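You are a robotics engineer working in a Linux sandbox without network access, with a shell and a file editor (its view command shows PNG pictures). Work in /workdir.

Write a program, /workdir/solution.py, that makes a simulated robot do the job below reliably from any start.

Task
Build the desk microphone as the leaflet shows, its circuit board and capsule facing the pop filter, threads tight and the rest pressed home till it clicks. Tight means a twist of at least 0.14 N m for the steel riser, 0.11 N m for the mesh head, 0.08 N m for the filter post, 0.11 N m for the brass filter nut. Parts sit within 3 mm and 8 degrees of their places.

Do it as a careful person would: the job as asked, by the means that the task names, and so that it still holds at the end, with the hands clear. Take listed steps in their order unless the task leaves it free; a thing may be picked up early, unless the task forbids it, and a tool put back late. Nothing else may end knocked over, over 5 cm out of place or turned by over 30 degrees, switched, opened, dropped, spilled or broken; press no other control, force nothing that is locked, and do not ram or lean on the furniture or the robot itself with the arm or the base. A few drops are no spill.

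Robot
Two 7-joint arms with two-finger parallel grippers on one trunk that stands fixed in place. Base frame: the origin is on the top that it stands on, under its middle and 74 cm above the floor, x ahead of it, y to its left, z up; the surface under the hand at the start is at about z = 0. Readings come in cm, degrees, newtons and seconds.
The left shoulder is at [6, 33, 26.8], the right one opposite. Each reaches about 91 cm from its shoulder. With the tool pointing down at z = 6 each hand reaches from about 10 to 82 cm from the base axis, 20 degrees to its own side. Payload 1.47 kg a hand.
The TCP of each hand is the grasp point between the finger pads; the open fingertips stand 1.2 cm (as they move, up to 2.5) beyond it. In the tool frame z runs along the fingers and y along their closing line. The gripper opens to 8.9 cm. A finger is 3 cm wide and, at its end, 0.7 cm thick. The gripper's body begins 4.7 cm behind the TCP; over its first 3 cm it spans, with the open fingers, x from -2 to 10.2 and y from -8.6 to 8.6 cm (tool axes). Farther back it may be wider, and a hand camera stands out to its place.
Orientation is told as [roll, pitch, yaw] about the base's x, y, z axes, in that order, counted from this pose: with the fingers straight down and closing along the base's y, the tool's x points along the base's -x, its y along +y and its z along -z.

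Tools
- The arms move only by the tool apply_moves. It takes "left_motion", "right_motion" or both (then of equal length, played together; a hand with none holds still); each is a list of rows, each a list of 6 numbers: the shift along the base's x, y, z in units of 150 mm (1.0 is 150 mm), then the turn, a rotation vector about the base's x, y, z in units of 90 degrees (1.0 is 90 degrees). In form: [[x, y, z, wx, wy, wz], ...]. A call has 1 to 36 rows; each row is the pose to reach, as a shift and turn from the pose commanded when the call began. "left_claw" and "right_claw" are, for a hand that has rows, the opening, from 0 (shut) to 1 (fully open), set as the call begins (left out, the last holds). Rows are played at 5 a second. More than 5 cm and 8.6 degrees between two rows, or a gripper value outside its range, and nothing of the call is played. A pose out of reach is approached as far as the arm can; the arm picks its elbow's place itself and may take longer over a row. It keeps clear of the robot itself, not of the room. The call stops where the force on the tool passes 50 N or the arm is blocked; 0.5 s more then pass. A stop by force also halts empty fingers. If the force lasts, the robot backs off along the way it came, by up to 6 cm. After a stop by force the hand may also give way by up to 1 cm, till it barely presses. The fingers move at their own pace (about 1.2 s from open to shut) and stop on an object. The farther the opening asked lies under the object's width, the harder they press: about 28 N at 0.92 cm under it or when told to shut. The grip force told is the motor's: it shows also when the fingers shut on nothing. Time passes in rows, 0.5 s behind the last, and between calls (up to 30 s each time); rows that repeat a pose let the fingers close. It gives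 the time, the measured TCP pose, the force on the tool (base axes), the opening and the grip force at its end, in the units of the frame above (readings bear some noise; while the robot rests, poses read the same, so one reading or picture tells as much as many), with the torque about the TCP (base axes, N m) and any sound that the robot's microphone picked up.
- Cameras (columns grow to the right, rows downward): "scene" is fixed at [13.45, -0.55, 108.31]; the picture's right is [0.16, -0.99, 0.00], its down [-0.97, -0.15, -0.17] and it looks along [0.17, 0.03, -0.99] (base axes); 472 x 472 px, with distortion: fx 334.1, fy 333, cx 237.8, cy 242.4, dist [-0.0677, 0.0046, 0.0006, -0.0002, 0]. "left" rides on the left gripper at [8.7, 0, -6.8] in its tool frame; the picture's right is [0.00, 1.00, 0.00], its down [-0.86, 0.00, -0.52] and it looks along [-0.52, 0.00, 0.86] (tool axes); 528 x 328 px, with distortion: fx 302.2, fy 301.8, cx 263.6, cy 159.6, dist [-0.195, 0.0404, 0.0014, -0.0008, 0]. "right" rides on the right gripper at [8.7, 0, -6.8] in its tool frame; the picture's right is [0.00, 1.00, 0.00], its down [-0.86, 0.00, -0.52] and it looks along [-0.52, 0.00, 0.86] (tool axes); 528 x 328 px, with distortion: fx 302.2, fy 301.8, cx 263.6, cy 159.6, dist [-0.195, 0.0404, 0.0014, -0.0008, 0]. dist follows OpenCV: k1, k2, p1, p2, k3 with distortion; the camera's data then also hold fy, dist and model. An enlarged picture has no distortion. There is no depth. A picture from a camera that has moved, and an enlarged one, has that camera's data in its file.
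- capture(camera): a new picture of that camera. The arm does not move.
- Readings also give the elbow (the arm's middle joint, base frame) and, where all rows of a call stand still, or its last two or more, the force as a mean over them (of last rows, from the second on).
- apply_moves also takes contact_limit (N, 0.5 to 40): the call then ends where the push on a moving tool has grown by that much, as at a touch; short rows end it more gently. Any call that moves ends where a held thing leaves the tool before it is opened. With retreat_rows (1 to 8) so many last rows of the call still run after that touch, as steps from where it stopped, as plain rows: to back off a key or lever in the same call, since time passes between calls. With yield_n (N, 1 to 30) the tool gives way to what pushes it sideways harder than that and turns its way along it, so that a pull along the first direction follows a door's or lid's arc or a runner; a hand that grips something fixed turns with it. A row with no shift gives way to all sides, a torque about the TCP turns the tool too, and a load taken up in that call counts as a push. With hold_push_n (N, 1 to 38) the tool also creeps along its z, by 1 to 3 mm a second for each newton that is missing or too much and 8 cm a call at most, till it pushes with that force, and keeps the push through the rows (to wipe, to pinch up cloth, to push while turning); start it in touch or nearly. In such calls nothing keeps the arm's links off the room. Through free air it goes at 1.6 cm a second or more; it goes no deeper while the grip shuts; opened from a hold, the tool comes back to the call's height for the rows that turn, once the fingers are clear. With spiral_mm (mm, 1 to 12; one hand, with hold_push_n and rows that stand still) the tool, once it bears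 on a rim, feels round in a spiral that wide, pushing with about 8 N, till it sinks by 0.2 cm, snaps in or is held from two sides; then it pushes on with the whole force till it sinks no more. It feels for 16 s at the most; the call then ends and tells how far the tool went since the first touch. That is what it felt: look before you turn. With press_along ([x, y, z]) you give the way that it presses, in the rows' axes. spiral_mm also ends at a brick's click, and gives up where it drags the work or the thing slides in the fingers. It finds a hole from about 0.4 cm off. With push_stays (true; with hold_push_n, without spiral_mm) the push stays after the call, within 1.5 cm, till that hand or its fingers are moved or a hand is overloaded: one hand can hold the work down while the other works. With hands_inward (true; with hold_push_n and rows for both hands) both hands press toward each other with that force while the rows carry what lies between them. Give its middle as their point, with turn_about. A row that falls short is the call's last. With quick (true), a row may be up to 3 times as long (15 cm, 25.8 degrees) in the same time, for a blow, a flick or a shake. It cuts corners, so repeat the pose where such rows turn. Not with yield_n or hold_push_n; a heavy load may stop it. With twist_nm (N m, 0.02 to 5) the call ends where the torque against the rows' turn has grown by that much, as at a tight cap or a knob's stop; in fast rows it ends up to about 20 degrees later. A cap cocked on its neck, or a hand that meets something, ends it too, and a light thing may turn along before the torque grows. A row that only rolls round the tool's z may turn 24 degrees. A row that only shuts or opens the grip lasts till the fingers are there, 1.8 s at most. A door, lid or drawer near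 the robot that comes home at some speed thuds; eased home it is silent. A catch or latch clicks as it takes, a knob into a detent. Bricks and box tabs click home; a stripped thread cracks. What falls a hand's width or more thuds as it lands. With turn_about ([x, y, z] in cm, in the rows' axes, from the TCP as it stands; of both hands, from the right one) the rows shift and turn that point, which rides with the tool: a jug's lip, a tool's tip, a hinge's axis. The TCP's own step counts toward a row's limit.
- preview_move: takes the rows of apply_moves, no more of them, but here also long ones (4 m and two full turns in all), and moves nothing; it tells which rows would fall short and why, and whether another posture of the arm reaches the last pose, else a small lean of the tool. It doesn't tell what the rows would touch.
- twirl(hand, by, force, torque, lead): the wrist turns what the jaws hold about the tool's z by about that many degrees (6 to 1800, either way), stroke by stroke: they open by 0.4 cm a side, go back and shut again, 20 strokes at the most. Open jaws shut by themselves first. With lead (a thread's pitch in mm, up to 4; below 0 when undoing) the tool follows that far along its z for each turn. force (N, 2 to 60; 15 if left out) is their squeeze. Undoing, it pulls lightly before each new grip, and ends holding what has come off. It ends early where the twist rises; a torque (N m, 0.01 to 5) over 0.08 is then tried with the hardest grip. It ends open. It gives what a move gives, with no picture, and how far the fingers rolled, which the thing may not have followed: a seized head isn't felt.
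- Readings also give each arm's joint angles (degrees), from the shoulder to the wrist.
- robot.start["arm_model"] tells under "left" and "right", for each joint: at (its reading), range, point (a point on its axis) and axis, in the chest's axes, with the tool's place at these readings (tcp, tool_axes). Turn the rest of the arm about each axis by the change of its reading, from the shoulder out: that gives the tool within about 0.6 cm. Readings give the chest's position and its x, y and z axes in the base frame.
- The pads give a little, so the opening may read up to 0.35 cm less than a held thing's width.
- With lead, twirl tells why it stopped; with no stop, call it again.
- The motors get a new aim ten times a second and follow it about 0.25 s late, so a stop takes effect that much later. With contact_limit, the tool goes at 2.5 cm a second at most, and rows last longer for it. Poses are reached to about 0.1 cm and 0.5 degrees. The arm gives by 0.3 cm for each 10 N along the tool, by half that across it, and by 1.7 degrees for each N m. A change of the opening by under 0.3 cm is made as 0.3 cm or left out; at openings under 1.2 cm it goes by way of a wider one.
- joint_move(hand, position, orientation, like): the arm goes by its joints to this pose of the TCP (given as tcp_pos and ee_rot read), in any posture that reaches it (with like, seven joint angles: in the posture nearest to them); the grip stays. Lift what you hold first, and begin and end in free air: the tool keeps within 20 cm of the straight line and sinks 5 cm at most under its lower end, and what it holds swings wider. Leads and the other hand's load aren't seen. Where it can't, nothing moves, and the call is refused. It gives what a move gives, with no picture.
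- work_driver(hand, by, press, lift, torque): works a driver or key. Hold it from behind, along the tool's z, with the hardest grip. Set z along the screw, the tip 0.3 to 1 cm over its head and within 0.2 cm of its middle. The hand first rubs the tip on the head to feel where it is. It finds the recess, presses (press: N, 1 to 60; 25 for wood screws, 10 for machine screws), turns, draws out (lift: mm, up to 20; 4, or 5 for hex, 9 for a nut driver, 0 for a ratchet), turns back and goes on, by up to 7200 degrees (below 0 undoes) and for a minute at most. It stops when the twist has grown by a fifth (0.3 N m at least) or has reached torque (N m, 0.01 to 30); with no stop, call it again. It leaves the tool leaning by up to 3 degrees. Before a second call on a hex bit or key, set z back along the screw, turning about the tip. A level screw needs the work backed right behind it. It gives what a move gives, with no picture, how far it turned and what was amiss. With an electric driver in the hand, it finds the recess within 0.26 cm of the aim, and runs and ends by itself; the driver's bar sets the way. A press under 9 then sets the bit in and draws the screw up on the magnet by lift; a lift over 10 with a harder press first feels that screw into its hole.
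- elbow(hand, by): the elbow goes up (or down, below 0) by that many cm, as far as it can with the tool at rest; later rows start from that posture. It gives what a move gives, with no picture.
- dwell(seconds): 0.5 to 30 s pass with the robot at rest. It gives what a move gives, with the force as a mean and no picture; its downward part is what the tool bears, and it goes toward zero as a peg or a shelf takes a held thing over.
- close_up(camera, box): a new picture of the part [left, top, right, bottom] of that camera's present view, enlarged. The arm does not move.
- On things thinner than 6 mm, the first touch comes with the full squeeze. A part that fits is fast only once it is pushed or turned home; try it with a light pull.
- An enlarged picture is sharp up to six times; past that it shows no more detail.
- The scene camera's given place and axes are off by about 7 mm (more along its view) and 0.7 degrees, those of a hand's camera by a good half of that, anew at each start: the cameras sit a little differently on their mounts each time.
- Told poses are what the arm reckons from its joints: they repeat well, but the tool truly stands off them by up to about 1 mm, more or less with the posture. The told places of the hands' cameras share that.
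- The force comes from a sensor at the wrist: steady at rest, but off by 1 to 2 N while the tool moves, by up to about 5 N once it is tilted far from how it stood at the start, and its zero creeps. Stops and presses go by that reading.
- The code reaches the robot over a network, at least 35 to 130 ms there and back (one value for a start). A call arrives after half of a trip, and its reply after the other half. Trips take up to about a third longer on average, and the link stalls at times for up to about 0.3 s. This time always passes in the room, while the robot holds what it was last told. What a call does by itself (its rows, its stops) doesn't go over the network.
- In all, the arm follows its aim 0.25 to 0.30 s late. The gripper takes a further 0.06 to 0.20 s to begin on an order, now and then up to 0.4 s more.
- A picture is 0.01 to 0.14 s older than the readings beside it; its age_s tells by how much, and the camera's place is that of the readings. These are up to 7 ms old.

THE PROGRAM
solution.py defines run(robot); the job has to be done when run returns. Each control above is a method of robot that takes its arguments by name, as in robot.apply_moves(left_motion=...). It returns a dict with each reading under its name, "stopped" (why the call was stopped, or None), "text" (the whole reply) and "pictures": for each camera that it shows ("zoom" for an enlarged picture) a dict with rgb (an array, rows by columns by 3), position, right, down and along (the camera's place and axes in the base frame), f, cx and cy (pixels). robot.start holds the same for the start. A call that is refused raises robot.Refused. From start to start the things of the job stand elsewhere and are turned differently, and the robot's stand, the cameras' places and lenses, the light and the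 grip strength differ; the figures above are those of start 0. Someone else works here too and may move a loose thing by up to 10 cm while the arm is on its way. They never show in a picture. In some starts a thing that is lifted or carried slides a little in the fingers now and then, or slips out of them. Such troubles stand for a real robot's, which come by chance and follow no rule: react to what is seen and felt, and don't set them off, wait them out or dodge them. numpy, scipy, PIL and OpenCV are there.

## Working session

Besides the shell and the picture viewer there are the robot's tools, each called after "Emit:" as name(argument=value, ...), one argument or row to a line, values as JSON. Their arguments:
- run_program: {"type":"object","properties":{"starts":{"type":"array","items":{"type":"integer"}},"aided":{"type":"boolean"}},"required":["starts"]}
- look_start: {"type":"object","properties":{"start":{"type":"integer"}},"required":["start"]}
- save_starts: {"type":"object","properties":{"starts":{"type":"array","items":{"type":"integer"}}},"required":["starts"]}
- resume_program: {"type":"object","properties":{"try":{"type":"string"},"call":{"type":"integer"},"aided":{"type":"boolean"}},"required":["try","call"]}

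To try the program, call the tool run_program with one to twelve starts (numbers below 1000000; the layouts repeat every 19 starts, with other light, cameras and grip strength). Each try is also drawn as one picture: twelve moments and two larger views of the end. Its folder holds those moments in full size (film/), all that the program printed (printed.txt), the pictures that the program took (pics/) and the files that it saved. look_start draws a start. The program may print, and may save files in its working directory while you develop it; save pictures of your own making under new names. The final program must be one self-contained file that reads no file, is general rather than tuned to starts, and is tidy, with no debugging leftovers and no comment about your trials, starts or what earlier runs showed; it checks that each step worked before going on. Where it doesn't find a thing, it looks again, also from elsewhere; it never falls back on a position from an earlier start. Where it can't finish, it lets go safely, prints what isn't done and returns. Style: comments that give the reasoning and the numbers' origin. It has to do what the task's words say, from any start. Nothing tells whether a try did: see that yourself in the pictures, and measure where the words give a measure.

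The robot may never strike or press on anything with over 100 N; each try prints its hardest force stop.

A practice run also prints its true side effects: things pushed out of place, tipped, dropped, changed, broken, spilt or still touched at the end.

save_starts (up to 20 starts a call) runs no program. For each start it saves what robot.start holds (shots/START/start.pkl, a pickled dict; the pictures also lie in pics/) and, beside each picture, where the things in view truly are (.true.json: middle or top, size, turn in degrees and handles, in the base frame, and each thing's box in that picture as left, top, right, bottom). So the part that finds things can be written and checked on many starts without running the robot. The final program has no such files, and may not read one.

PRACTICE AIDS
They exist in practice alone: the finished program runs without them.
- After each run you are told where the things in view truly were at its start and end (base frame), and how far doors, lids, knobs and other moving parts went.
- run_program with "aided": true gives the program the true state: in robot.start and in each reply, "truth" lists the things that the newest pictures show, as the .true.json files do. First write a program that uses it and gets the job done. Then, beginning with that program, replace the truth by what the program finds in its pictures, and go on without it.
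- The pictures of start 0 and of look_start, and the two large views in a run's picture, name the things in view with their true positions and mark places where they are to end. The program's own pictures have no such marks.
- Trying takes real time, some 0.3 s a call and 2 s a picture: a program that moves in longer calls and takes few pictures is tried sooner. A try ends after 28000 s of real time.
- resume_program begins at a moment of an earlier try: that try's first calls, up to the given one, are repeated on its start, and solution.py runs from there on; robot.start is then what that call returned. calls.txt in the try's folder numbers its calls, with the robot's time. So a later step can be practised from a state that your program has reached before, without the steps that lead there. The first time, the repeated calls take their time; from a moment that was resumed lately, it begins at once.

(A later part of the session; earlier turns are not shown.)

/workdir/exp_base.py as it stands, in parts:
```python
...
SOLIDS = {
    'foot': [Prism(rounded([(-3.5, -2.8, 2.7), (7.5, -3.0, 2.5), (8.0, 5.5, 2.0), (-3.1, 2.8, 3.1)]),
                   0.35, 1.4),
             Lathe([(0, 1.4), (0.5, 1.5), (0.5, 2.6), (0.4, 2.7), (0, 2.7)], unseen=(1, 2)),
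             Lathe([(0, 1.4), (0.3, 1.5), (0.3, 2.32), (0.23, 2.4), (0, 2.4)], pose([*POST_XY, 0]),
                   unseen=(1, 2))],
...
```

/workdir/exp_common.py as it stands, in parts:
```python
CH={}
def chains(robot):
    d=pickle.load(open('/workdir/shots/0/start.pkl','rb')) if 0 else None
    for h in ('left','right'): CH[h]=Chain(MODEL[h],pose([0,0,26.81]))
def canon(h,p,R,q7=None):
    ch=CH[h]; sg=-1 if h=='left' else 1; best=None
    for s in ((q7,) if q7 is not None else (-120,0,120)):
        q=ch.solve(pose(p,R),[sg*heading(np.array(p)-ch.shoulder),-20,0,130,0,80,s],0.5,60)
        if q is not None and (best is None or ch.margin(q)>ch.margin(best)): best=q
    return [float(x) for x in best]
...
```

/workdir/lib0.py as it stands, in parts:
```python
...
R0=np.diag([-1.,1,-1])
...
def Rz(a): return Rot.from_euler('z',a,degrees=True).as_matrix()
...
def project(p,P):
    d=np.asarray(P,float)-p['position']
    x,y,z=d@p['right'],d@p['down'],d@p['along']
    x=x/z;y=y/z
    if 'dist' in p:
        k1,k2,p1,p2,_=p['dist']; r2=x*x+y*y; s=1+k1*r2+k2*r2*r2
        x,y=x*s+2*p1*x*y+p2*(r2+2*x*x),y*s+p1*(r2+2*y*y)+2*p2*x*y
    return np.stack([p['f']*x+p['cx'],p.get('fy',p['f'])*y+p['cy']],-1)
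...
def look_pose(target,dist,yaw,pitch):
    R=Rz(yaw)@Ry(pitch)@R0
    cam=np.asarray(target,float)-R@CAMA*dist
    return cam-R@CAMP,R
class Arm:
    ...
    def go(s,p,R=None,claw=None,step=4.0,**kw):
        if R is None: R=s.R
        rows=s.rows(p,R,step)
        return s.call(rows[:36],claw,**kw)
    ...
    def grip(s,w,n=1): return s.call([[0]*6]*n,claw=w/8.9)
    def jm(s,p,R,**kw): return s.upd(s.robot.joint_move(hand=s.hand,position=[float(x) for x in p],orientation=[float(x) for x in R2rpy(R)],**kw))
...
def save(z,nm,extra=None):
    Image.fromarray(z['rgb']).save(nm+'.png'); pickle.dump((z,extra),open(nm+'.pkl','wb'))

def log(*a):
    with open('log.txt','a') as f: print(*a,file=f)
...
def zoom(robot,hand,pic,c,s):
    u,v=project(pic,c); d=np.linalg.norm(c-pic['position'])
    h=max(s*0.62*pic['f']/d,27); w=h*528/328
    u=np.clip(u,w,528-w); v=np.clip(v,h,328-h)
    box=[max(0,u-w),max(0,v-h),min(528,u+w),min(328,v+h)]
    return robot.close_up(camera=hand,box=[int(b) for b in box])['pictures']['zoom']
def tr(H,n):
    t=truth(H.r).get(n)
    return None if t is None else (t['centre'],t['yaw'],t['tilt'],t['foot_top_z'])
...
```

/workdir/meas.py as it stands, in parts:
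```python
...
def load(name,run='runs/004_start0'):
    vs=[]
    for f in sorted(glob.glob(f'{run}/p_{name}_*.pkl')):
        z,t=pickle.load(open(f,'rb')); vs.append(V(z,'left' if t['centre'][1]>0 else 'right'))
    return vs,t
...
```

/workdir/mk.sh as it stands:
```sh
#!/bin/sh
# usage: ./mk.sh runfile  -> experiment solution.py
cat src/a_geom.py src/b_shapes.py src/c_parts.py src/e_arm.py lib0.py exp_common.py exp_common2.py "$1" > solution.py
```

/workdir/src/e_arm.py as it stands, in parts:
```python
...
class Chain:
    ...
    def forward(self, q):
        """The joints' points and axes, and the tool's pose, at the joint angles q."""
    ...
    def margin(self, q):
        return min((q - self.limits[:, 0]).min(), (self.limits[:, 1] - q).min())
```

```bash
cd /workdir
cat meas.py; python3 - <<'EOF'
import pickle,json,glob
z,t=pickle.load(open('runs/004_start0/p_nut_1.pkl','rb'))
print({k:(v if k!='rgb' else v.shape) for k,v in z.items()})
d=pickle.load(open('shots/3/start.pkl','rb'))
print({k:(v if k!='rgb' else v.shape) for k,v in d['pictures']['left'].items()})
print(open(glob.glob('shots/3/pics/*scene.true.json')[0]).read()[:900])
EOF
```

```text
# dev: measure part dimensions by bundle adjustment on saved pictures
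import sys,glob,pickle
exec(open('/workdir/src/a_geom.py').read()); exec(open('/workdir/src/b_shapes.py').read())
from PIL import Image
np.set_printoptions(precision=3,suppress=True,linewidth=160)
class V:
    def __init__(s,z,hand): s.z=z; s.hand=hand; s.img=np.sqrt(cv2.GaussianBlur(z['rgb'].astype(np.float32),(0,0),1.0)+4); s.set(np.zeros(6))
    def set(s,c):
        z=s.z; M=np.array([z['right'],z['down'],z['along']]); s.eye=z['position']+M.T@c[:3]; s.M=rot(c[3:])@M
    def proj(s,P):
        q=(P-s.eye)@s.M.T; return q[...,:2]/q[...,2:]*s.z['f']+[s.z['cx'],s.z['cy']]
    def ray(s,u,v): return unit(np.array([(u-s.z['cx'])/s.z['f'],(v-s.z['cy'])/s.z['f'],1])@s.M)
    def onz(s,u,v,z): d=s.ray(u,v); return s.eye+d*(z-s.eye[2])/d[2]
def search(v,uv,n,rng):
    t=np.arange(-rng-1,rng+1.01,0.5); tg=n[:,::-1]*[1,-1]
    prof=0
    for k in (-2,0,2):
        q=(uv[:,None]+n[:,None]*t[:,None]+k*tg[:,None]).astype(np.float32)
        prof=prof+cv2.remap(v.img,q[...,0],q[...,1],cv2.INTER_LINEAR,borderMode=cv2.BORDER_REPLICATE)/3
    g=np.linalg.norm(prof[:,2:]-prof[:,:-2],axis=2); t=t[1:-1]
    pk=(g[:,1:-1]>=g[:,2:])&(g[:,1:-1]>=g[:,:-2])
    sc=pk*g[:,1:-1]/(g[:,1:-1]+0.3)*np.exp(-0.5*(t[1:-1]/rng)**2*2)
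    i=sc.argmax(1)+1; r=np.arange(len(g)); a,b,c=g[r,i-1],g[r,i],g[r,i+1]
    off=t[i]+0.5*np.clip(0.5*(a-c)/(a-2*b+c-1e-9),-1,1)
    return off,(b**2/(b**2+0.25**2))*(sc.max(1)>0)
def raw(solids,T,eye,counts=None):
    P=[];D=[];cn=[];k=0
    for s,S in placed(solids,T):
        for p,d in s.edges(apply(inv(S),eye),0.1):
            if counts is not None and len(p)!=counts[k]: return None
            k+=1;cn.append(len(p));P.append(apply(S,p));D.append(d@S[:3,:3].T)
    return np.vstack(P),np.vstack(D),cn
def overlay(v,solids,T,scale=1,others=()):
    im=(255*(v.z['rgb']/255.)**0.6).astype(np.uint8); im=cv2.resize(im,None,fx=scale,fy=scale,interpolation=cv2.INTER_CUBIC)
    P,_=visible_edges(solids,T,v.eye,0.12,others)
    for u in (v.proj(P)+0.5)*scale-0.5: cv2.circle(im,(int(round(u[0]*8)),int(round(u[1]*8))),6,(255,255,0),-1,cv2.LINE_AA,3)
    return Image.fromarray(im)
def bundle(items,cams,free_cam,rngs=(14,9,6,4,3,2,2),verbose=True):
    """items: dict(views,make(x)->(solids,T),x,sig)"""
    for rng in rngs:
        nc=6*len(cams); hs=list(cams); n=nc+sum(len(it['x']) for it in items)
        H=np.zeros((n,n));g=np.zeros(n);o=nc;rs=[]
        for it in items:
            x=it['x'];m=len(x); base=it['make'](x); pert=[]
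            for j in range(m):
                for e in (1e-3,-1e-3):
                    pert.append((it['make'](x+e*np.eye(m)[j]),e))
            for v in it['views']:
                c=cams[v.hand]; v.set(c)
                P,D,cn=raw(*base,v.eye); ok=~hidden(P,v.eye,placed(*base)+list(getattr(v,'others',[])))
                uv=v.proj(P); ok&=(uv>4).all(1)&(uv<np.array(v.img.shape[1::-1])-5).all(1)
                t=unit(v.proj(P+D*0.01)-uv); nn=t[:,::-1]*[1,-1]; uv=uv[ok];nn=nn[ok]
                off,w=search(v,uv,nn,rng); w=w/(1+(off/(rng*0.4))**2); rs.append(np.abs(off[w>0.3]))
                J=np.zeros((len(uv),n))
                for j in range(m):
                    for mdl,e in pert[2*j:2*j+2]:
                        r=raw(*mdl,v.eye,cn)
                        if r is not None and len(r[0])==len(P): J[:,o+j]=((v.proj(r[0][ok])-uv)*nn).sum(1)/e; break
                if free_cam:
                    for j in range(6):
                        v.set(c+1e-3*np.eye(6)[j]); J[:,6*hs.index(v.hand)+j]=((v.proj(P[ok])-uv)*nn).sum(1)/1e-3
                    v.set(c)
                H+=J.T@(J*w[:,None]); g+=J.T@(w*off)
            H[o:o+m,o:o+m]+=np.diag(np.ones(m)*3); o+=m
        H[:nc,:nc]+=np.eye(nc)*10; g[:nc]-=10*np.concatenate([cams[h] for h in hs])*free_cam
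        d=np.linalg.solve(H,g)
        for i,h in enumerate(hs): cams[h]=cams[h]+d[6*i:6*i+6]
        o=nc
        for it in items: it['x']=it['x']+d[o:o+len(it['x'])]; o+=len(it['x'])
    for it in items:
        for v in it['views']: v.set(cams[v.hand])
    if verbose: print('median resid',np.median(np.concatenate(rs)))
def load(name,run='runs/004_start0'):
    vs=[]
    for f in sorted(glob.glob(f'{run}/p_{name}_*.pkl')):
        z,t=pickle.load(open(f,'rb')); vs.append(V(z,'left' if t['centre'][1]>0 else 'right'))
    return vs,t
from scipy.optimize import least_squares
def shift_search(v,sol,T,R=60):
    P,D=visible_edges(sol,T,v.eye,0.1); uv=v.proj(P); t=unit(v.proj(P+D*.01)-uv); nn=t[:,::-1]*[1,-1]
    im=cv2.GaussianBlur(v.img,(0,0),2); gx=cv2.Sobel(im,-1,1,0)/8; gy=cv2.Sobel(im,-1,0,1)/8
    s=np.arange(-R,R+1,2); S=np.stack(np.meshgrid(s,s),-1).reshape(-1,2); q=np.round(uv[None]+S[:,None]).astype(int); q[...,0]=q[...,0].clip(0,527);q[...,1]=q[...,1].clip(0,327)
    g=np.linalg.norm(gx[q[...,1],q[...,0]]*nn[:,:1]+gy[q[...,1],q[...,0]]*nn[:,1:],axis=2); sc=(g/(g+.2)).mean(1)
    return S[sc.argmax()]
def loadc(pat):
    vs=[]
    for f in sorted(glob.glob(pat)):
        z,e=pickle.load(open(f,'rb')); v=V(z,e['hand'] if e else 'left'); v.e=e; vs.append(v)
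    return vs
def perview(it,cams,seed=True,rounds=3):
    """each view gets its own pointing correction"""
    cs={}
    for k,v in enumerate(it['views']):
        if not hasattr(v,'h0'): v.h0=v.hand
        v.hand=f'{v.h0}{k}'; cs[v.hand]=cams[v.h0].copy(); v.set(cs[v.hand])
    def point(rngs,seed):
        sol,T=it['make'](it['x'])
        for v in it['views']:
            v.set(cs[v.hand]); d=np.linalg.norm(T[:3,3]-v.eye); Mx=v.M
            s=shift_search(v,sol,T,30)*d/v.z['f'] if seed else np.zeros(2)
            i2=dict(views=[v],make=lambda y:(sol,shifted(T,Mx[:2].T@y)),x=s); bundle([i2],dict(cs),False,rngs=rngs,verbose=False)
            M0=np.array([v.z['right'],v.z['down'],v.z['along']]); cs[v.hand][:3]-=M0@(Mx[:2].T@i2['x'])
    point((6,4,3),seed)
    for r in ((12,8,6),(5,4,3),(3,2,2),(2,2))[:rounds+1]:
        bundle([it],cs,False,rngs=r,verbose=False); point(r[-2:],False)
    for v in it['views']: v.set(cs[v.hand])
{'position': array([16.1 ,  5.33, 25.41]), 'right': array([4.983e-01, 8.670e-01, 6.000e-04]), 'down': array([ 0.6509, -0.3746,  0.6602]), 'along': array([ 0.5727, -0.3286, -0.7511]), 'f': 1822.2, 'cx': 264.5, 'cy': 168.0, 'age_s': 0.035, 'rgb': (328, 528, 3)}
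{'position': array([28.62, 11.47, 37.5 ]), 'right': array([ 1.e-03,  1.e+00, -1.e-04]), 'down': array([ 8.556e-01, -8.000e-04,  5.177e-01]), 'along': array([ 5.177e-01, -6.000e-04, -8.556e-01]), 'f': 302.2, 'cx': 263.6, 'cy': 159.6, 'fy': 301.8, 'dist': array([-0.195 ,  0.0404,  0.0014, -0.0008,  0.    ]), 'model': 'radial', 'age_s': 0.05, 'rgb': (328, 528, 3)}
{"time_s": 0.0, "things": [{"name": "cast microphone foot", "centre": [36.4, 3.0, 1.4], "size": [16.2, 13.0, 2.7], "yaw": 11.0, "tilt": 0, "foot_top_z": [0.0, 2.7], "box": [211, 233, 289, 275]}, {"name": "circuit board", "centre": [46.6, 22.0, 2.0], "size": [1.6, 2.6, 4.0], "yaw": 3.0, "tilt": 0, "foot_top_z": [0.0, 4.0], "box": [176, 291, 186, 317]}, {"name": "blue body sleeve", "centre": [40.7, 40.5, 2.5], "size": [4.1, 4.1, 5.0], "yaw": 154.0, "tilt": 0, "foot_top_z": [0.0, 5.0], "box": [175, 362, 205, 405]}, {"name": "red trim ring", "centre": [8.7, -5.5, 0.3], "size": [4.2, 4.2, 0.6], "yaw": 137.0, "tilt": 0, "foot_top_z": [0.0, 0.6], "box": [370, 237, 390, 250]}, {"name": "pop filter", "centre": [38.7, -19.4, 3.9], "size": [2.2, 10.0, 7.8], "yaw": 115.0, "tilt": 0, "foot_top_z": [0.0, 7.8], "box": [231, 176, 273, 208]}, {"name": "steel riser", "centre": [18.8, 11.3, 1.1], "size": [
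```

View /workdir/pics/all_scene.png

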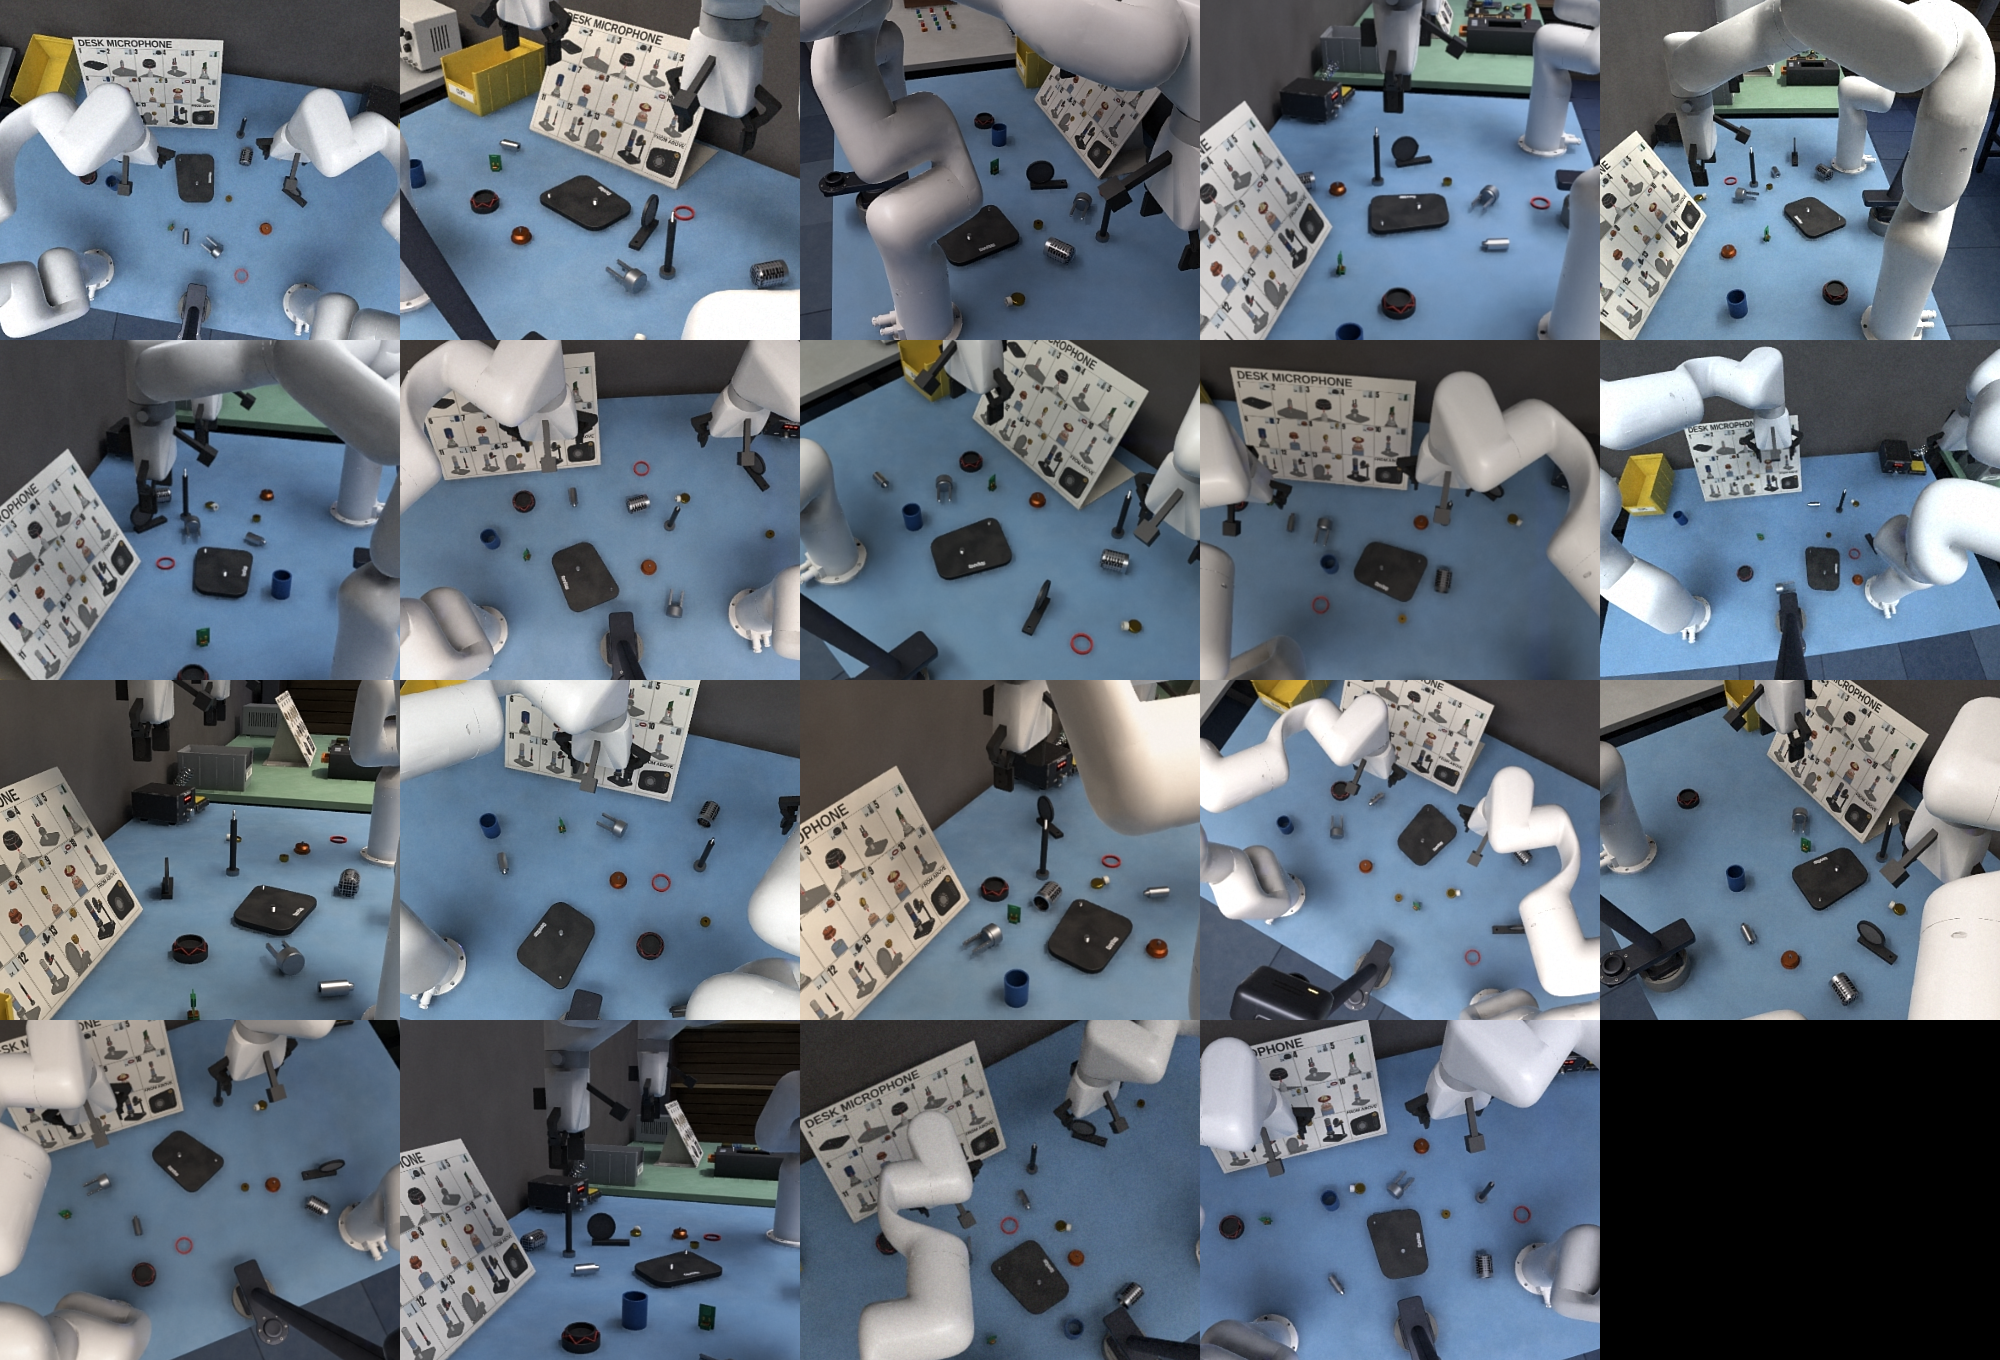

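```bash
cd /workdir && python3 - <<'EOF'
from PIL import Image
import numpy as np
ims=[]
for f in ['shots/0/pics/000_right.png','shots/5/pics/000_left.png','runs/025_start0/h_filter2.png','runs/025_start0/h_end.png']:
    a=np.array(Image.open(f).convert('RGB'))/255.
    ims.append(Image.fromarray((255*a**0.5).astype(np.uint8)).resize((792,492),Image.BICUBIC))
W=Image.new('RGB',(1584,984))
for i,m in enumerate(ims): W.paste(m,(i%2*792,i//2*492))
W.save('/tmp/m.png')
EOF
```

```text
(no output)
```

View /tmp/m.png

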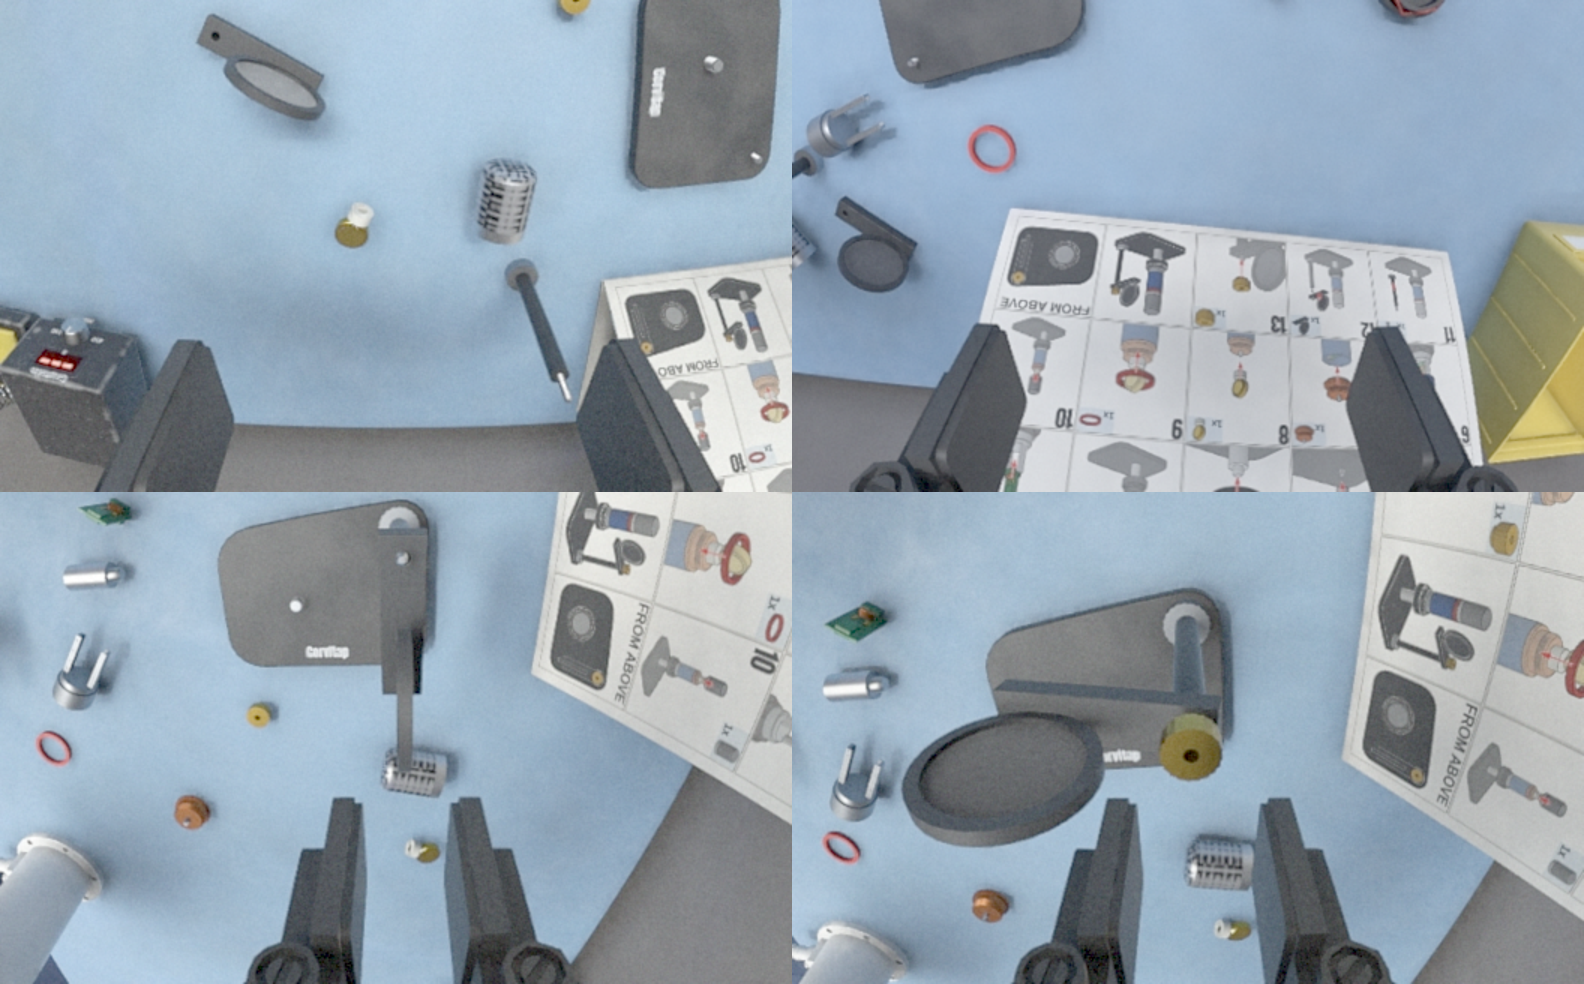

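```bash
cd /workdir && cat > /tmp/ik.py <<'EOF'
exec(open('/workdir/src/a_geom.py').read()); exec(open('/workdir/src/e_arm.py').read()); exec(open('/workdir/lib0.py').read()); exec(open('/workdir/exp_common.py').read())
np.set_printoptions(precision=0,suppress=True,linewidth=160)
chains(None)
for cam in [(22,22,56),(25,18,54),(54,22,56),(60,20,56),(40,48,56),(55,48,54)]:
  for yaw in (180,0,90,-90):
    p,R=look_pose([cam[0],cam[1],0],cam[2],yaw,31.2)
    try:
        q=np.array(canon('left',p,R)); pts,_,_=CH['left'].forward(q)
        print(cam,yaw,'tcp',p,'q',q,'margin',round(CH['left'].margin(q)),'elbow',pts[3],'wrist',pts[5], 'look',(R@CAMA*100))
    except Exception as e: print(cam,yaw,'no')
EOF
python3 /tmp/ik.py
```

```text
(22, 22, 56) 180 tcp [18. 22. 46.] q [ 68. -66.   8. 130. -23. 104.  64.] margin 50 elbow [-4. 56. 43.] wrist [ 2. 29. 65.] look [  -0.    0. -100.]
(22, 22, 56) 0 tcp [26. 22. 46.] q [  22.  -18.   -4.   97.   11.  130. -156.] margin 19 elbow [ 2. 35. 56.] wrist [33. 25. 70.] look [   0.    0. -100.]
(22, 22, 56) 90 tcp [22. 26. 46.] q [  4. -55. -10. 125.  24. 109. -84.] margin 56 elbow [-15.  35.  48.] wrist [14. 39. 66.] look [   0.    0. -100.]
(22, 22, 56) -90 tcp [22. 18. 46.] q [ 56. -24.   4. 103. -17. 127. 143.] margin 32 elbow [ 2. 39. 56.] wrist [17. 10. 70.] look [   0.   -0. -100.]
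(25, 18, 54) 180 tcp [21. 18. 44.] q [ 69. -61.   5. 133. -25.  96.  66.] margin 48 elbow [-3. 54. 46.] wrist [ 6. 25. 63.] look [  -0.    0. -100.]
(25, 18, 54) 0 tcp [29. 18. 44.] q [  26.  -12.   -4.   95.   13.  125. -153.] margin 22 elbow [ 5. 34. 57.] wrist [36. 21. 68.] look [   0.    0. -100.]
(25, 18, 54) 90 tcp [25. 22. 44.] q [ 10. -53.  -8. 129.  25. 100. -80.] margin 52 elbow [-14.  37.  49.] wrist [18. 36. 64.] look [   0.    0. -100.]
(25, 18, 54) -90 tcp [25. 14. 44.] q [ 56. -16.   4. 100. -17. 123. 144.] margin 31 elbow [ 4. 35. 56.] wrist [21.  7. 68.] look [   0.   -0. -100.]
(54, 22, 56) 180 tcp [50. 22. 46.] q [ 25. -25.  -5. 115. -14.  61.  24.] margin 66 elbow [-1. 37. 56.] wrist [31. 25. 63.] look [  -0.    0. -100.]
(54, 22, 56) 0 no
(54, 22, 56) 90 tcp [54. 26. 46.] q [ -4.   5.  -3.  79.  32.  99. -93.] margin 79 elbow [13. 34. 56.] wrist [46. 38. 67.] look [   0.    0. -100.]
(54, 22, 56) -90 tcp [54. 18. 46.] q [ 31.  26.   2.  47. -32. 121. 110.] margin 50 elbow [21. 24. 51.] wrist [47.  8. 68.] look [   0.   -0. -100.]
(60, 20, 56) 180 tcp [56. 20. 46.] q [ 22. -13.  -4. 105. -12.  59.  22.] margin 76 elbow [ 5. 34. 57.] wrist [37. 23. 63.] look [  -0.    0. -100.]
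(60, 20, 56) 0 no
(60, 20, 56) 90 tcp [60. 24. 46.] q [ -3.  18.  -3.  61.  33. 102. -89.] margin 64 elbow [20. 34. 53.] wrist [52. 37. 67.] look [   0.    0. -100.]
(60, 20, 56) -90 no
(40, 48, 56) 180 tcp [36. 48. 46.] q [-48. -45.   5. 126.  25.  76. -45.] margin 55 elbow [-5. 20. 51.] wrist [19. 43. 64.] look [  -0.    0. -100.]
(40, 48, 56) 0 tcp [44. 48. 46.] q [-17.  24.   3.  46. -13. 140. 158.] margin 17 elbow [22. 38. 51.] wrist [51. 45. 70.] look [   0.    0. -100.]
(40, 48, 56) 90 tcp [40. 52. 46.] q [ -42.    3.   -3.   77.   25.  120. -126.] margin 49 elbow [11. 38. 56.] wrist [34. 61. 69.] look [   0.    0. -100.]
(40, 48, 56) -90 tcp [40. 44. 46.] q [ -3. -24.   4. 108. -30.  95.  89.] margin 73 elbow [-1. 32. 56.] wrist [32. 31. 67.] look [   0.   -0. -100.]
(55, 48, 54) 180 tcp [51. 48. 44.] q [-29. -21.   4. 115.  16.  58. -30.] margin 66 elbow [ 1. 30. 56.] wrist [33. 44. 61.] look [  -0.    0. -100.]
(55, 48, 54) 0 no
(55, 48, 54) 90 tcp [55. 52. 44.] q [ -35.   36.   -1.   35.   32.  125. -111.] margin 38 elbow [24. 45. 47.] wrist [48. 62. 66.] look [   0.    0. -100.]
(55, 48, 54) -90 tcp [55. 44. 44.] q [ -1.   5.   3.  83. -31.  93.  91.] margin 84 elbow [14. 33. 56.] wrist [47. 31. 65.] look [   0.   -0. -100.]
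```

```bash
cd /workdir && cat > r.py <<'EOF'
import time
def run(robot):
    t0=time.time(); chains(robot); Hs={h:Arm(robot,h) for h in ('left','right')}
    data=[]
    def keep(tag,H,z,tr=None):
        ok,buf=cv2.imencode('.png',z['rgb']); z=dict(z); z['rgb']=buf
        data.append(dict(tag=tag,hand=H.hand,z=z,p=H.p,R=H.R,w=H.r[H.hand+'_width'],q=H.r[H.hand+'_joint angles'],truth=tr))
    def cz(H,box): return robot.close_up(camera=H.hand,box=box)['pictures']['zoom']
    for H in Hs.values(): H.go([*H.p[:2],42])
    for h,H in Hs.items(): s=1 if h=='left' else -1; jm(H,[16,s*58,38],Rz(s*120)@R0)
    for h,H in Hs.items():
        s=1 if h=='left' else -1; done=set()
        for k,(cam,yaw) in enumerate([((42,48,56),180),((58,20,56),180),((24,20,56),0)]):
            p,R=look_pose([cam[0],s*cam[1],0],cam[2],yaw,31.2); jm(H,p,R)
            pic=H.pic(); tr={t['name'].split()[-1]:t for t in H.r['truth']}; keep(f'wide{k}',H,pic,tr)
            for n,t in tr.items():
                c=np.array(t['centre'])
                if n in SOLIDS and (n not in done) and (c[1]*s>0 or n=='foot'):
                    u,v=project(pic,c)
                    if 30<u<500 and 25<v<(235 if k<2 else 300):
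                        keep('z_'+n,H,zoom(robot,h,pic,c,max(t['size'])*1.3+2),tr); done.add(n)
            if k==1:
                keep('fL',H,cz(H,[20,205,218,328])); keep('fR',H,cz(H,[310,205,508,328]))
                H.grip(4.0,2); keep('f4',H,cz(H,[140,174,388,328]))
                H.grip(0,2); keep('f0',H,cz(H,[150,186,378,328])); H.grip(8.9)
        jm(H,[16,s*58,38],Rz(s*120)@R0)
    pickle.dump(data,open('data.pkl','wb')); log('real',t0,time.time(),'robot',H.r['time_s'])
EOF
./mk.sh r.py
```

```text
(no output)
```

Emit:
run_program(
  starts=[0,1,2,4],
  aided=true,
)

```text
start 0: the program ran to its end; ended at 47 s after 46 calls; force stops 0; side effects: none; picture: runs/027_start0/film.png
truly, at the start (base frame, cm): cast microphone foot middle [40.1, 6.7, 1.4], turned 8.0 degrees; circuit board middle [22.9, 11.4, 2.0], turned -117.0 degrees; blue body sleeve middle [34.0, 32.1, 2.5], turned -63.0 degrees; red trim ring middle [11.4, -12.9, 0.3], turned 95.0 degrees; pop filter middle [39.6, -26.0, 3.9], turned 148.0 degrees; steel riser middle [20.9, 6.2, 1.1], turned 6.0 degrees; shock mount middle [35.5, 41.6, 1.3], turned 99.0 degrees; microphone frame middle [18.6, -2.4, 2.0], turned 58.0 degrees; copper capsule deck middle [27.2, -18.5, 1.4], turned -92.0 degrees; gold capsule middle [52.7, -20.6, 0.7], turned -24.0 degrees; mesh head middle [49.5, -9.1, 2.1], turned 176.0 degrees; filter post middle [57.5, -6.2, 7.2], turned -81.0 degrees; brass filter nut middle [35.0, -5.5, 0.7], turned -67.0 degrees; leaflet middle [65.6, 23.6, 13.3], turned -84.0 degrees; solder station heat knob middle [63.0, -49.1, 2.8], turned to 0.0 degrees (shut 0.0, open 270.0)
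truly, at the end (base frame, cm): cast microphone foot middle [40.1, 6.7, 1.4], turned 8.0 degrees; circuit board middle [22.9, 11.4, 2.0], turned -117.0 degrees; blue body sleeve middle [34.0, 32.1, 2.5], turned -63.0 degrees; red trim ring middle [11.4, -12.9, 0.3], turned 95.0 degrees; pop filter middle [39.6, -26.0, 3.9], turned 148.0 degrees; steel riser middle [20.9, 6.2, 1.1], turned 6.0 degrees; shock mount middle [35.5, 41.6, 1.3], turned 99.0 degrees; microphone frame middle [18.6, -2.4, 2.0], turned 58.0 degrees; copper capsule deck middle [27.2, -18.5, 1.4], turned -92.0 degrees; gold capsule middle [52.7, -20.6, 0.7], turned -24.0 degrees; mesh head middle [49.5, -9.1, 2.1], turned 176.0 degrees; filter post middle [57.5, -6.2, 7.2], turned -81.0 degrees; brass filter nut middle [35.0, -5.5, 0.7], turned -67.0 degrees
truly, parts that move: solder station heat knob turns from 0 (shut) to 270 (open) degrees: 0 at the start, 0 to 0 on the way, 0 at the end

start 1: the program ran to its end; ended at 46 s after 46 calls; force stops 0; side effects: none; picture: runs/027_start1/film.png
truly, at the start (base frame, cm): cast microphone foot middle [42.6, 23.4, 1.4], turned 80.0 degrees; circuit board middle [40.4, 47.5, 2.0], turned 36.0 degrees; blue body sleeve middle [26.0, 57.3, 2.5], turned -3.0 degrees; red trim ring middle [53.2, 6.7, 0.3], turned -71.0 degrees; pop filter middle [43.4, 9.1, 3.9], turned 101.0 degrees; steel riser middle [48.3, 51.7, 1.1], turned 106.0 degrees; shock mount middle [30.0, 39.7, 1.3], turned -138.0 degrees; microphone frame middle [30.7, 4.3, 2.0], turned 83.0 degrees; copper capsule deck middle [27.4, 26.4, 1.4], turned 99.0 degrees; gold capsule middle [20.3, -5.8, 0.7], turned -163.0 degrees; mesh head middle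 [46.2, -14.7, 2.1], turned 142.0 degrees; filter post middle [36.9, -0.2, 7.2], turned -83.0 degrees; leaflet middle [67.8, 33.6, 13.3], turned -88.0 degrees
truly, at the end (base frame, cm): cast microphone foot middle [42.6, 23.4, 1.4], turned 80.0 degrees; circuit board middle [40.4, 47.5, 2.0], turned 36.0 degrees; blue body sleeve middle [26.0, 57.3, 2.5], turned -3.0 degrees; red trim ring middle [53.2, 6.7, 0.3], turned -71.0 degrees; pop filter middle [43.4, 9.1, 3.9], turned 101.0 degrees; steel riser middle [48.3, 51.7, 1.1], turned 106.0 degrees; shock mount middle [30.0, 39.7, 1.3], turned -138.0 degrees; microphone frame middle [30.7, 4.3, 2.0], turned 83.0 degrees; copper capsule deck middle [27.4, 26.4, 1.4], turned 99.0 degrees; gold capsule middle [20.3, -5.8, 0.7], turned -163.0 degrees; mesh head middle [46.2, -14.7, 2.1], turned 142.0 degrees; filter post middle [36.9, -0.2, 7.2], turned -83.0 degrees; brass filter nut middle [23.2, -17.3, 0.7], turned 99.0 degrees

start 2: the program ran to its end; ended at 49 s after 46 calls; force stops 0; side effects: none; picture: runs/027_start2/film.png
truly, at the start (base frame, cm): cast microphone foot middle [19.1, -13.2, 1.4], turned 15.0 degrees; circuit board middle [28.6, 7.8, 2.0], turned -63.0 degrees; blue body sleeve middle [33.1, 20.6, 2.5], turned 120.0 degrees; red trim ring middle [38.9, -48.4, 0.3], turned -51.0 degrees; pop filter middle [39.3, -0.6, 3.9], turned -100.0 degrees; shock mount middle [31.4, 30.9, 1.3], turned 39.0 degrees; microphone frame middle [43.4, -11.9, 2.0], turned -126.0 degrees; copper capsule deck middle [52.6, -7.0, 1.4], turned -47.0 degrees; gold capsule middle [22.7, -31.8, 0.7], turned 10.0 degrees; mesh head middle [34.4, -23.4, 2.1], turned -49.0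 degrees; filter post middle [45.3, -20.3, 7.2], turned -53.0 degrees; brass filter nut middle [33.0, -13.7, 0.7], turned -132.0 degrees; solder station heat knob middle [58.0, -54.1, 2.8], turned to 0.0 degrees (shut 0.0, open 270.0); solder station middle [65.2, -60.2, 6.8], turned -100.0 degrees; leaflet middle [60.5, 20.1, 13.3], turned -86.0 degrees
truly, at the end (base frame, cm): cast microphone foot middle [19.1, -13.2, 1.4], turned 15.0 degrees; circuit board middle [28.6, 7.8, 2.0], turned -63.0 degrees; blue body sleeve middle [33.1, 20.6, 2.5], turned 120.0 degrees; red trim ring middle [38.9, -48.4, 0.3], turned -51.0 degrees; pop filter middle [39.3, -0.6, 3.9], turned -100.0 degrees; steel riser middle [20.8, 4.4, 1.1], turned -44.0 degrees; shock mount middle [31.4, 30.9, 1.3], turned 39.0 degrees; microphone frame middle [43.4, -11.9, 2.0], turned -126.0 degrees; copper capsule deck middle [52.6, -7.0, 1.4], turned -47.0 degrees; gold capsule middle [22.7, -31.8, 0.7], turned 10.0 degrees; mesh head middle [34.4, -23.4, 2.1], turned -49.0 degrees; filter post middle [45.3, -20.3, 7.2], turned -53.0 degrees; brass filter nut middle [33.0, -13.7, 0.7], turned -132.0 degrees
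truly, parts that move: solder station heat knob turns from 0 (shut) to 270 (open) degrees: 0 at the start, 0 to 0 on the way, 0 at the end

start 4: the program ran to its end; ended at 49 s after 46 calls; force stops 0; side effects: none; picture: runs/027_start4/film.png
truly, at the start (base frame, cm): cast microphone foot middle [20.1, -3.8, 1.4], turned 119.0 degrees; circuit board middle [33.1, 5.0, 2.0], turned 164.0 degrees; blue body sleeve middle [38.3, 27.9, 2.5], turned 168.0 degrees; red trim ring middle [46.6, -23.3, 0.3], turned 134.0 degrees; pop filter middle [25.1, -37.6, 3.9], turned 0.0 degrees; steel riser middle [31.8, -27.8, 1.1], turned -71.0 degrees; shock mount middle [16.8, 23.9, 1.3], turned 42.0 degrees; microphone frame middle [39.9, -12.8, 2.0], turned 166.0 degrees; copper capsule deck middle [42.7, 10.4, 1.4], turned -59.0 degrees; gold capsule middle [54.8, -13.5, 0.7], turned 15.0 degrees; mesh head middle [15.2, -25.4, 2.1], turned 127.0 degrees; filter post middle [38.6, -20.9, 7.2], turned -59.0 degrees; brass filter nut middle [33.5, -18.9, 0.7], turned 89.0 degrees; leaflet middle [64.5, 14.1, 13.3], turned -101.0 degrees; solder station heat knob middle [63.0, -54.1, 2.8], turned to 0.0 degrees (shut 0.0, open 270.0); solder station middle [70.2, -60.2, 6.8], turned -100.0 degrees
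truly, at the end (base frame, cm): cast microphone foot middle [20.1, -3.8, 1.4], turned 119.0 degrees; circuit board middle [33.1, 5.0, 2.0], turned 164.0 degrees; blue body sleeve middle [38.3, 27.9, 2.5], turned 168.0 degrees; red trim ring middle [46.6, -23.3, 0.3], turned 134.0 degrees; pop filter middle [25.1, -37.6, 3.9], turned 0.0 degrees; steel riser middle [31.8, -27.8, 1.1], turned -71.0 degrees; shock mount middle [16.8, 23.9, 1.3], turned 42.0 degrees; microphone frame middle [39.9, -12.8, 2.0], turned 166.0 degrees; copper capsule deck middle [42.7, 10.4, 1.4], turned -59.0 degrees; gold capsule middle [54.8, -13.5, 0.7], turned 15.0 degrees; mesh head middle [15.2, -25.4, 2.1], turned 127.0 degrees; filter post middle [38.6, -20.9, 7.2], turned -59.0 degrees; brass filter nut middle [33.5, -18.9, 0.7], turned 89.0 degrees
truly, parts that move: solder station heat knob turns from 0 (shut) to 270 (open) degrees: 0 at the start, 0 to 0 on the way, 0 at the end
```

```bash
cd /workdir; for d in $(ls -d runs/* | tail -n 4); do echo $d; cat $d/log.txt; tail -n 1 $d/calls.txt; done
```

```text
runs/027_start0
real 1798187867.225627 1798187907.345918 robot 47.2
46 47.2 s joint_move
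runs/027_start1
real 1798187867.5135267 1798187905.5189517 robot 46.2
46 46.2 s joint_move
runs/027_start2
real 1798187867.100039 1798187907.3497474 robot 48.6
46 48.6 s joint_move
runs/027_start4
real 1798187867.5071735 1798187906.6856258 robot 48.6
46 48.6 s joint_move
```

```bash
cd /workdir; cat > dev.py <<'EOF'
import pickle,glob,numpy as np,cv2
from PIL import Image
np.set_printoptions(precision=3,suppress=True,linewidth=170)
def data(run):
    D=pickle.load(open(run+'/data.pkl','rb'))
    for d in D: d['z']['rgb']=cv2.imdecode(d['z']['rgb'],1)
    return D
def sheet(ims,cols,scale=1,out='/tmp/m.png',gamma=0.7,labels=None):
    ims=[np.array(i) for i in ims]
    ims=[cv2.resize((255*(i/255.)**gamma).astype(np.uint8),None,fx=scale,fy=scale,interpolation=cv2.INTER_AREA if scale<1 else cv2.INTER_CUBIC) for i in ims]
    h=max(i.shape[0] for i in ims); w=max(i.shape[1] for i in ims)
    W=np.zeros((h*((len(ims)+cols-1)//cols),w*cols,3),np.uint8)
    for k,i in enumerate(ims):
        if i.ndim==2: i=np.dstack([i]*3)
        if labels: i=cv2.putText(np.ascontiguousarray(i),str(labels[k]),(2,11),0,.4,(255,255,0),1)
        W[k//cols*h:k//cols*h+i.shape[0],k%cols*w:k%cols*w+i.shape[1]]=i
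    Image.fromarray(W).save(out)
EOF
python3 - <<'EOF'
from dev import *
D=data('runs/027_start1')
sheet([d['z']['rgb'] for d in D if d['tag'].startswith('wide')]+[d['z']['rgb'] for d in D if d['tag'][0]=='f'][:6],3)
EOF
```

```text
(no output)
```

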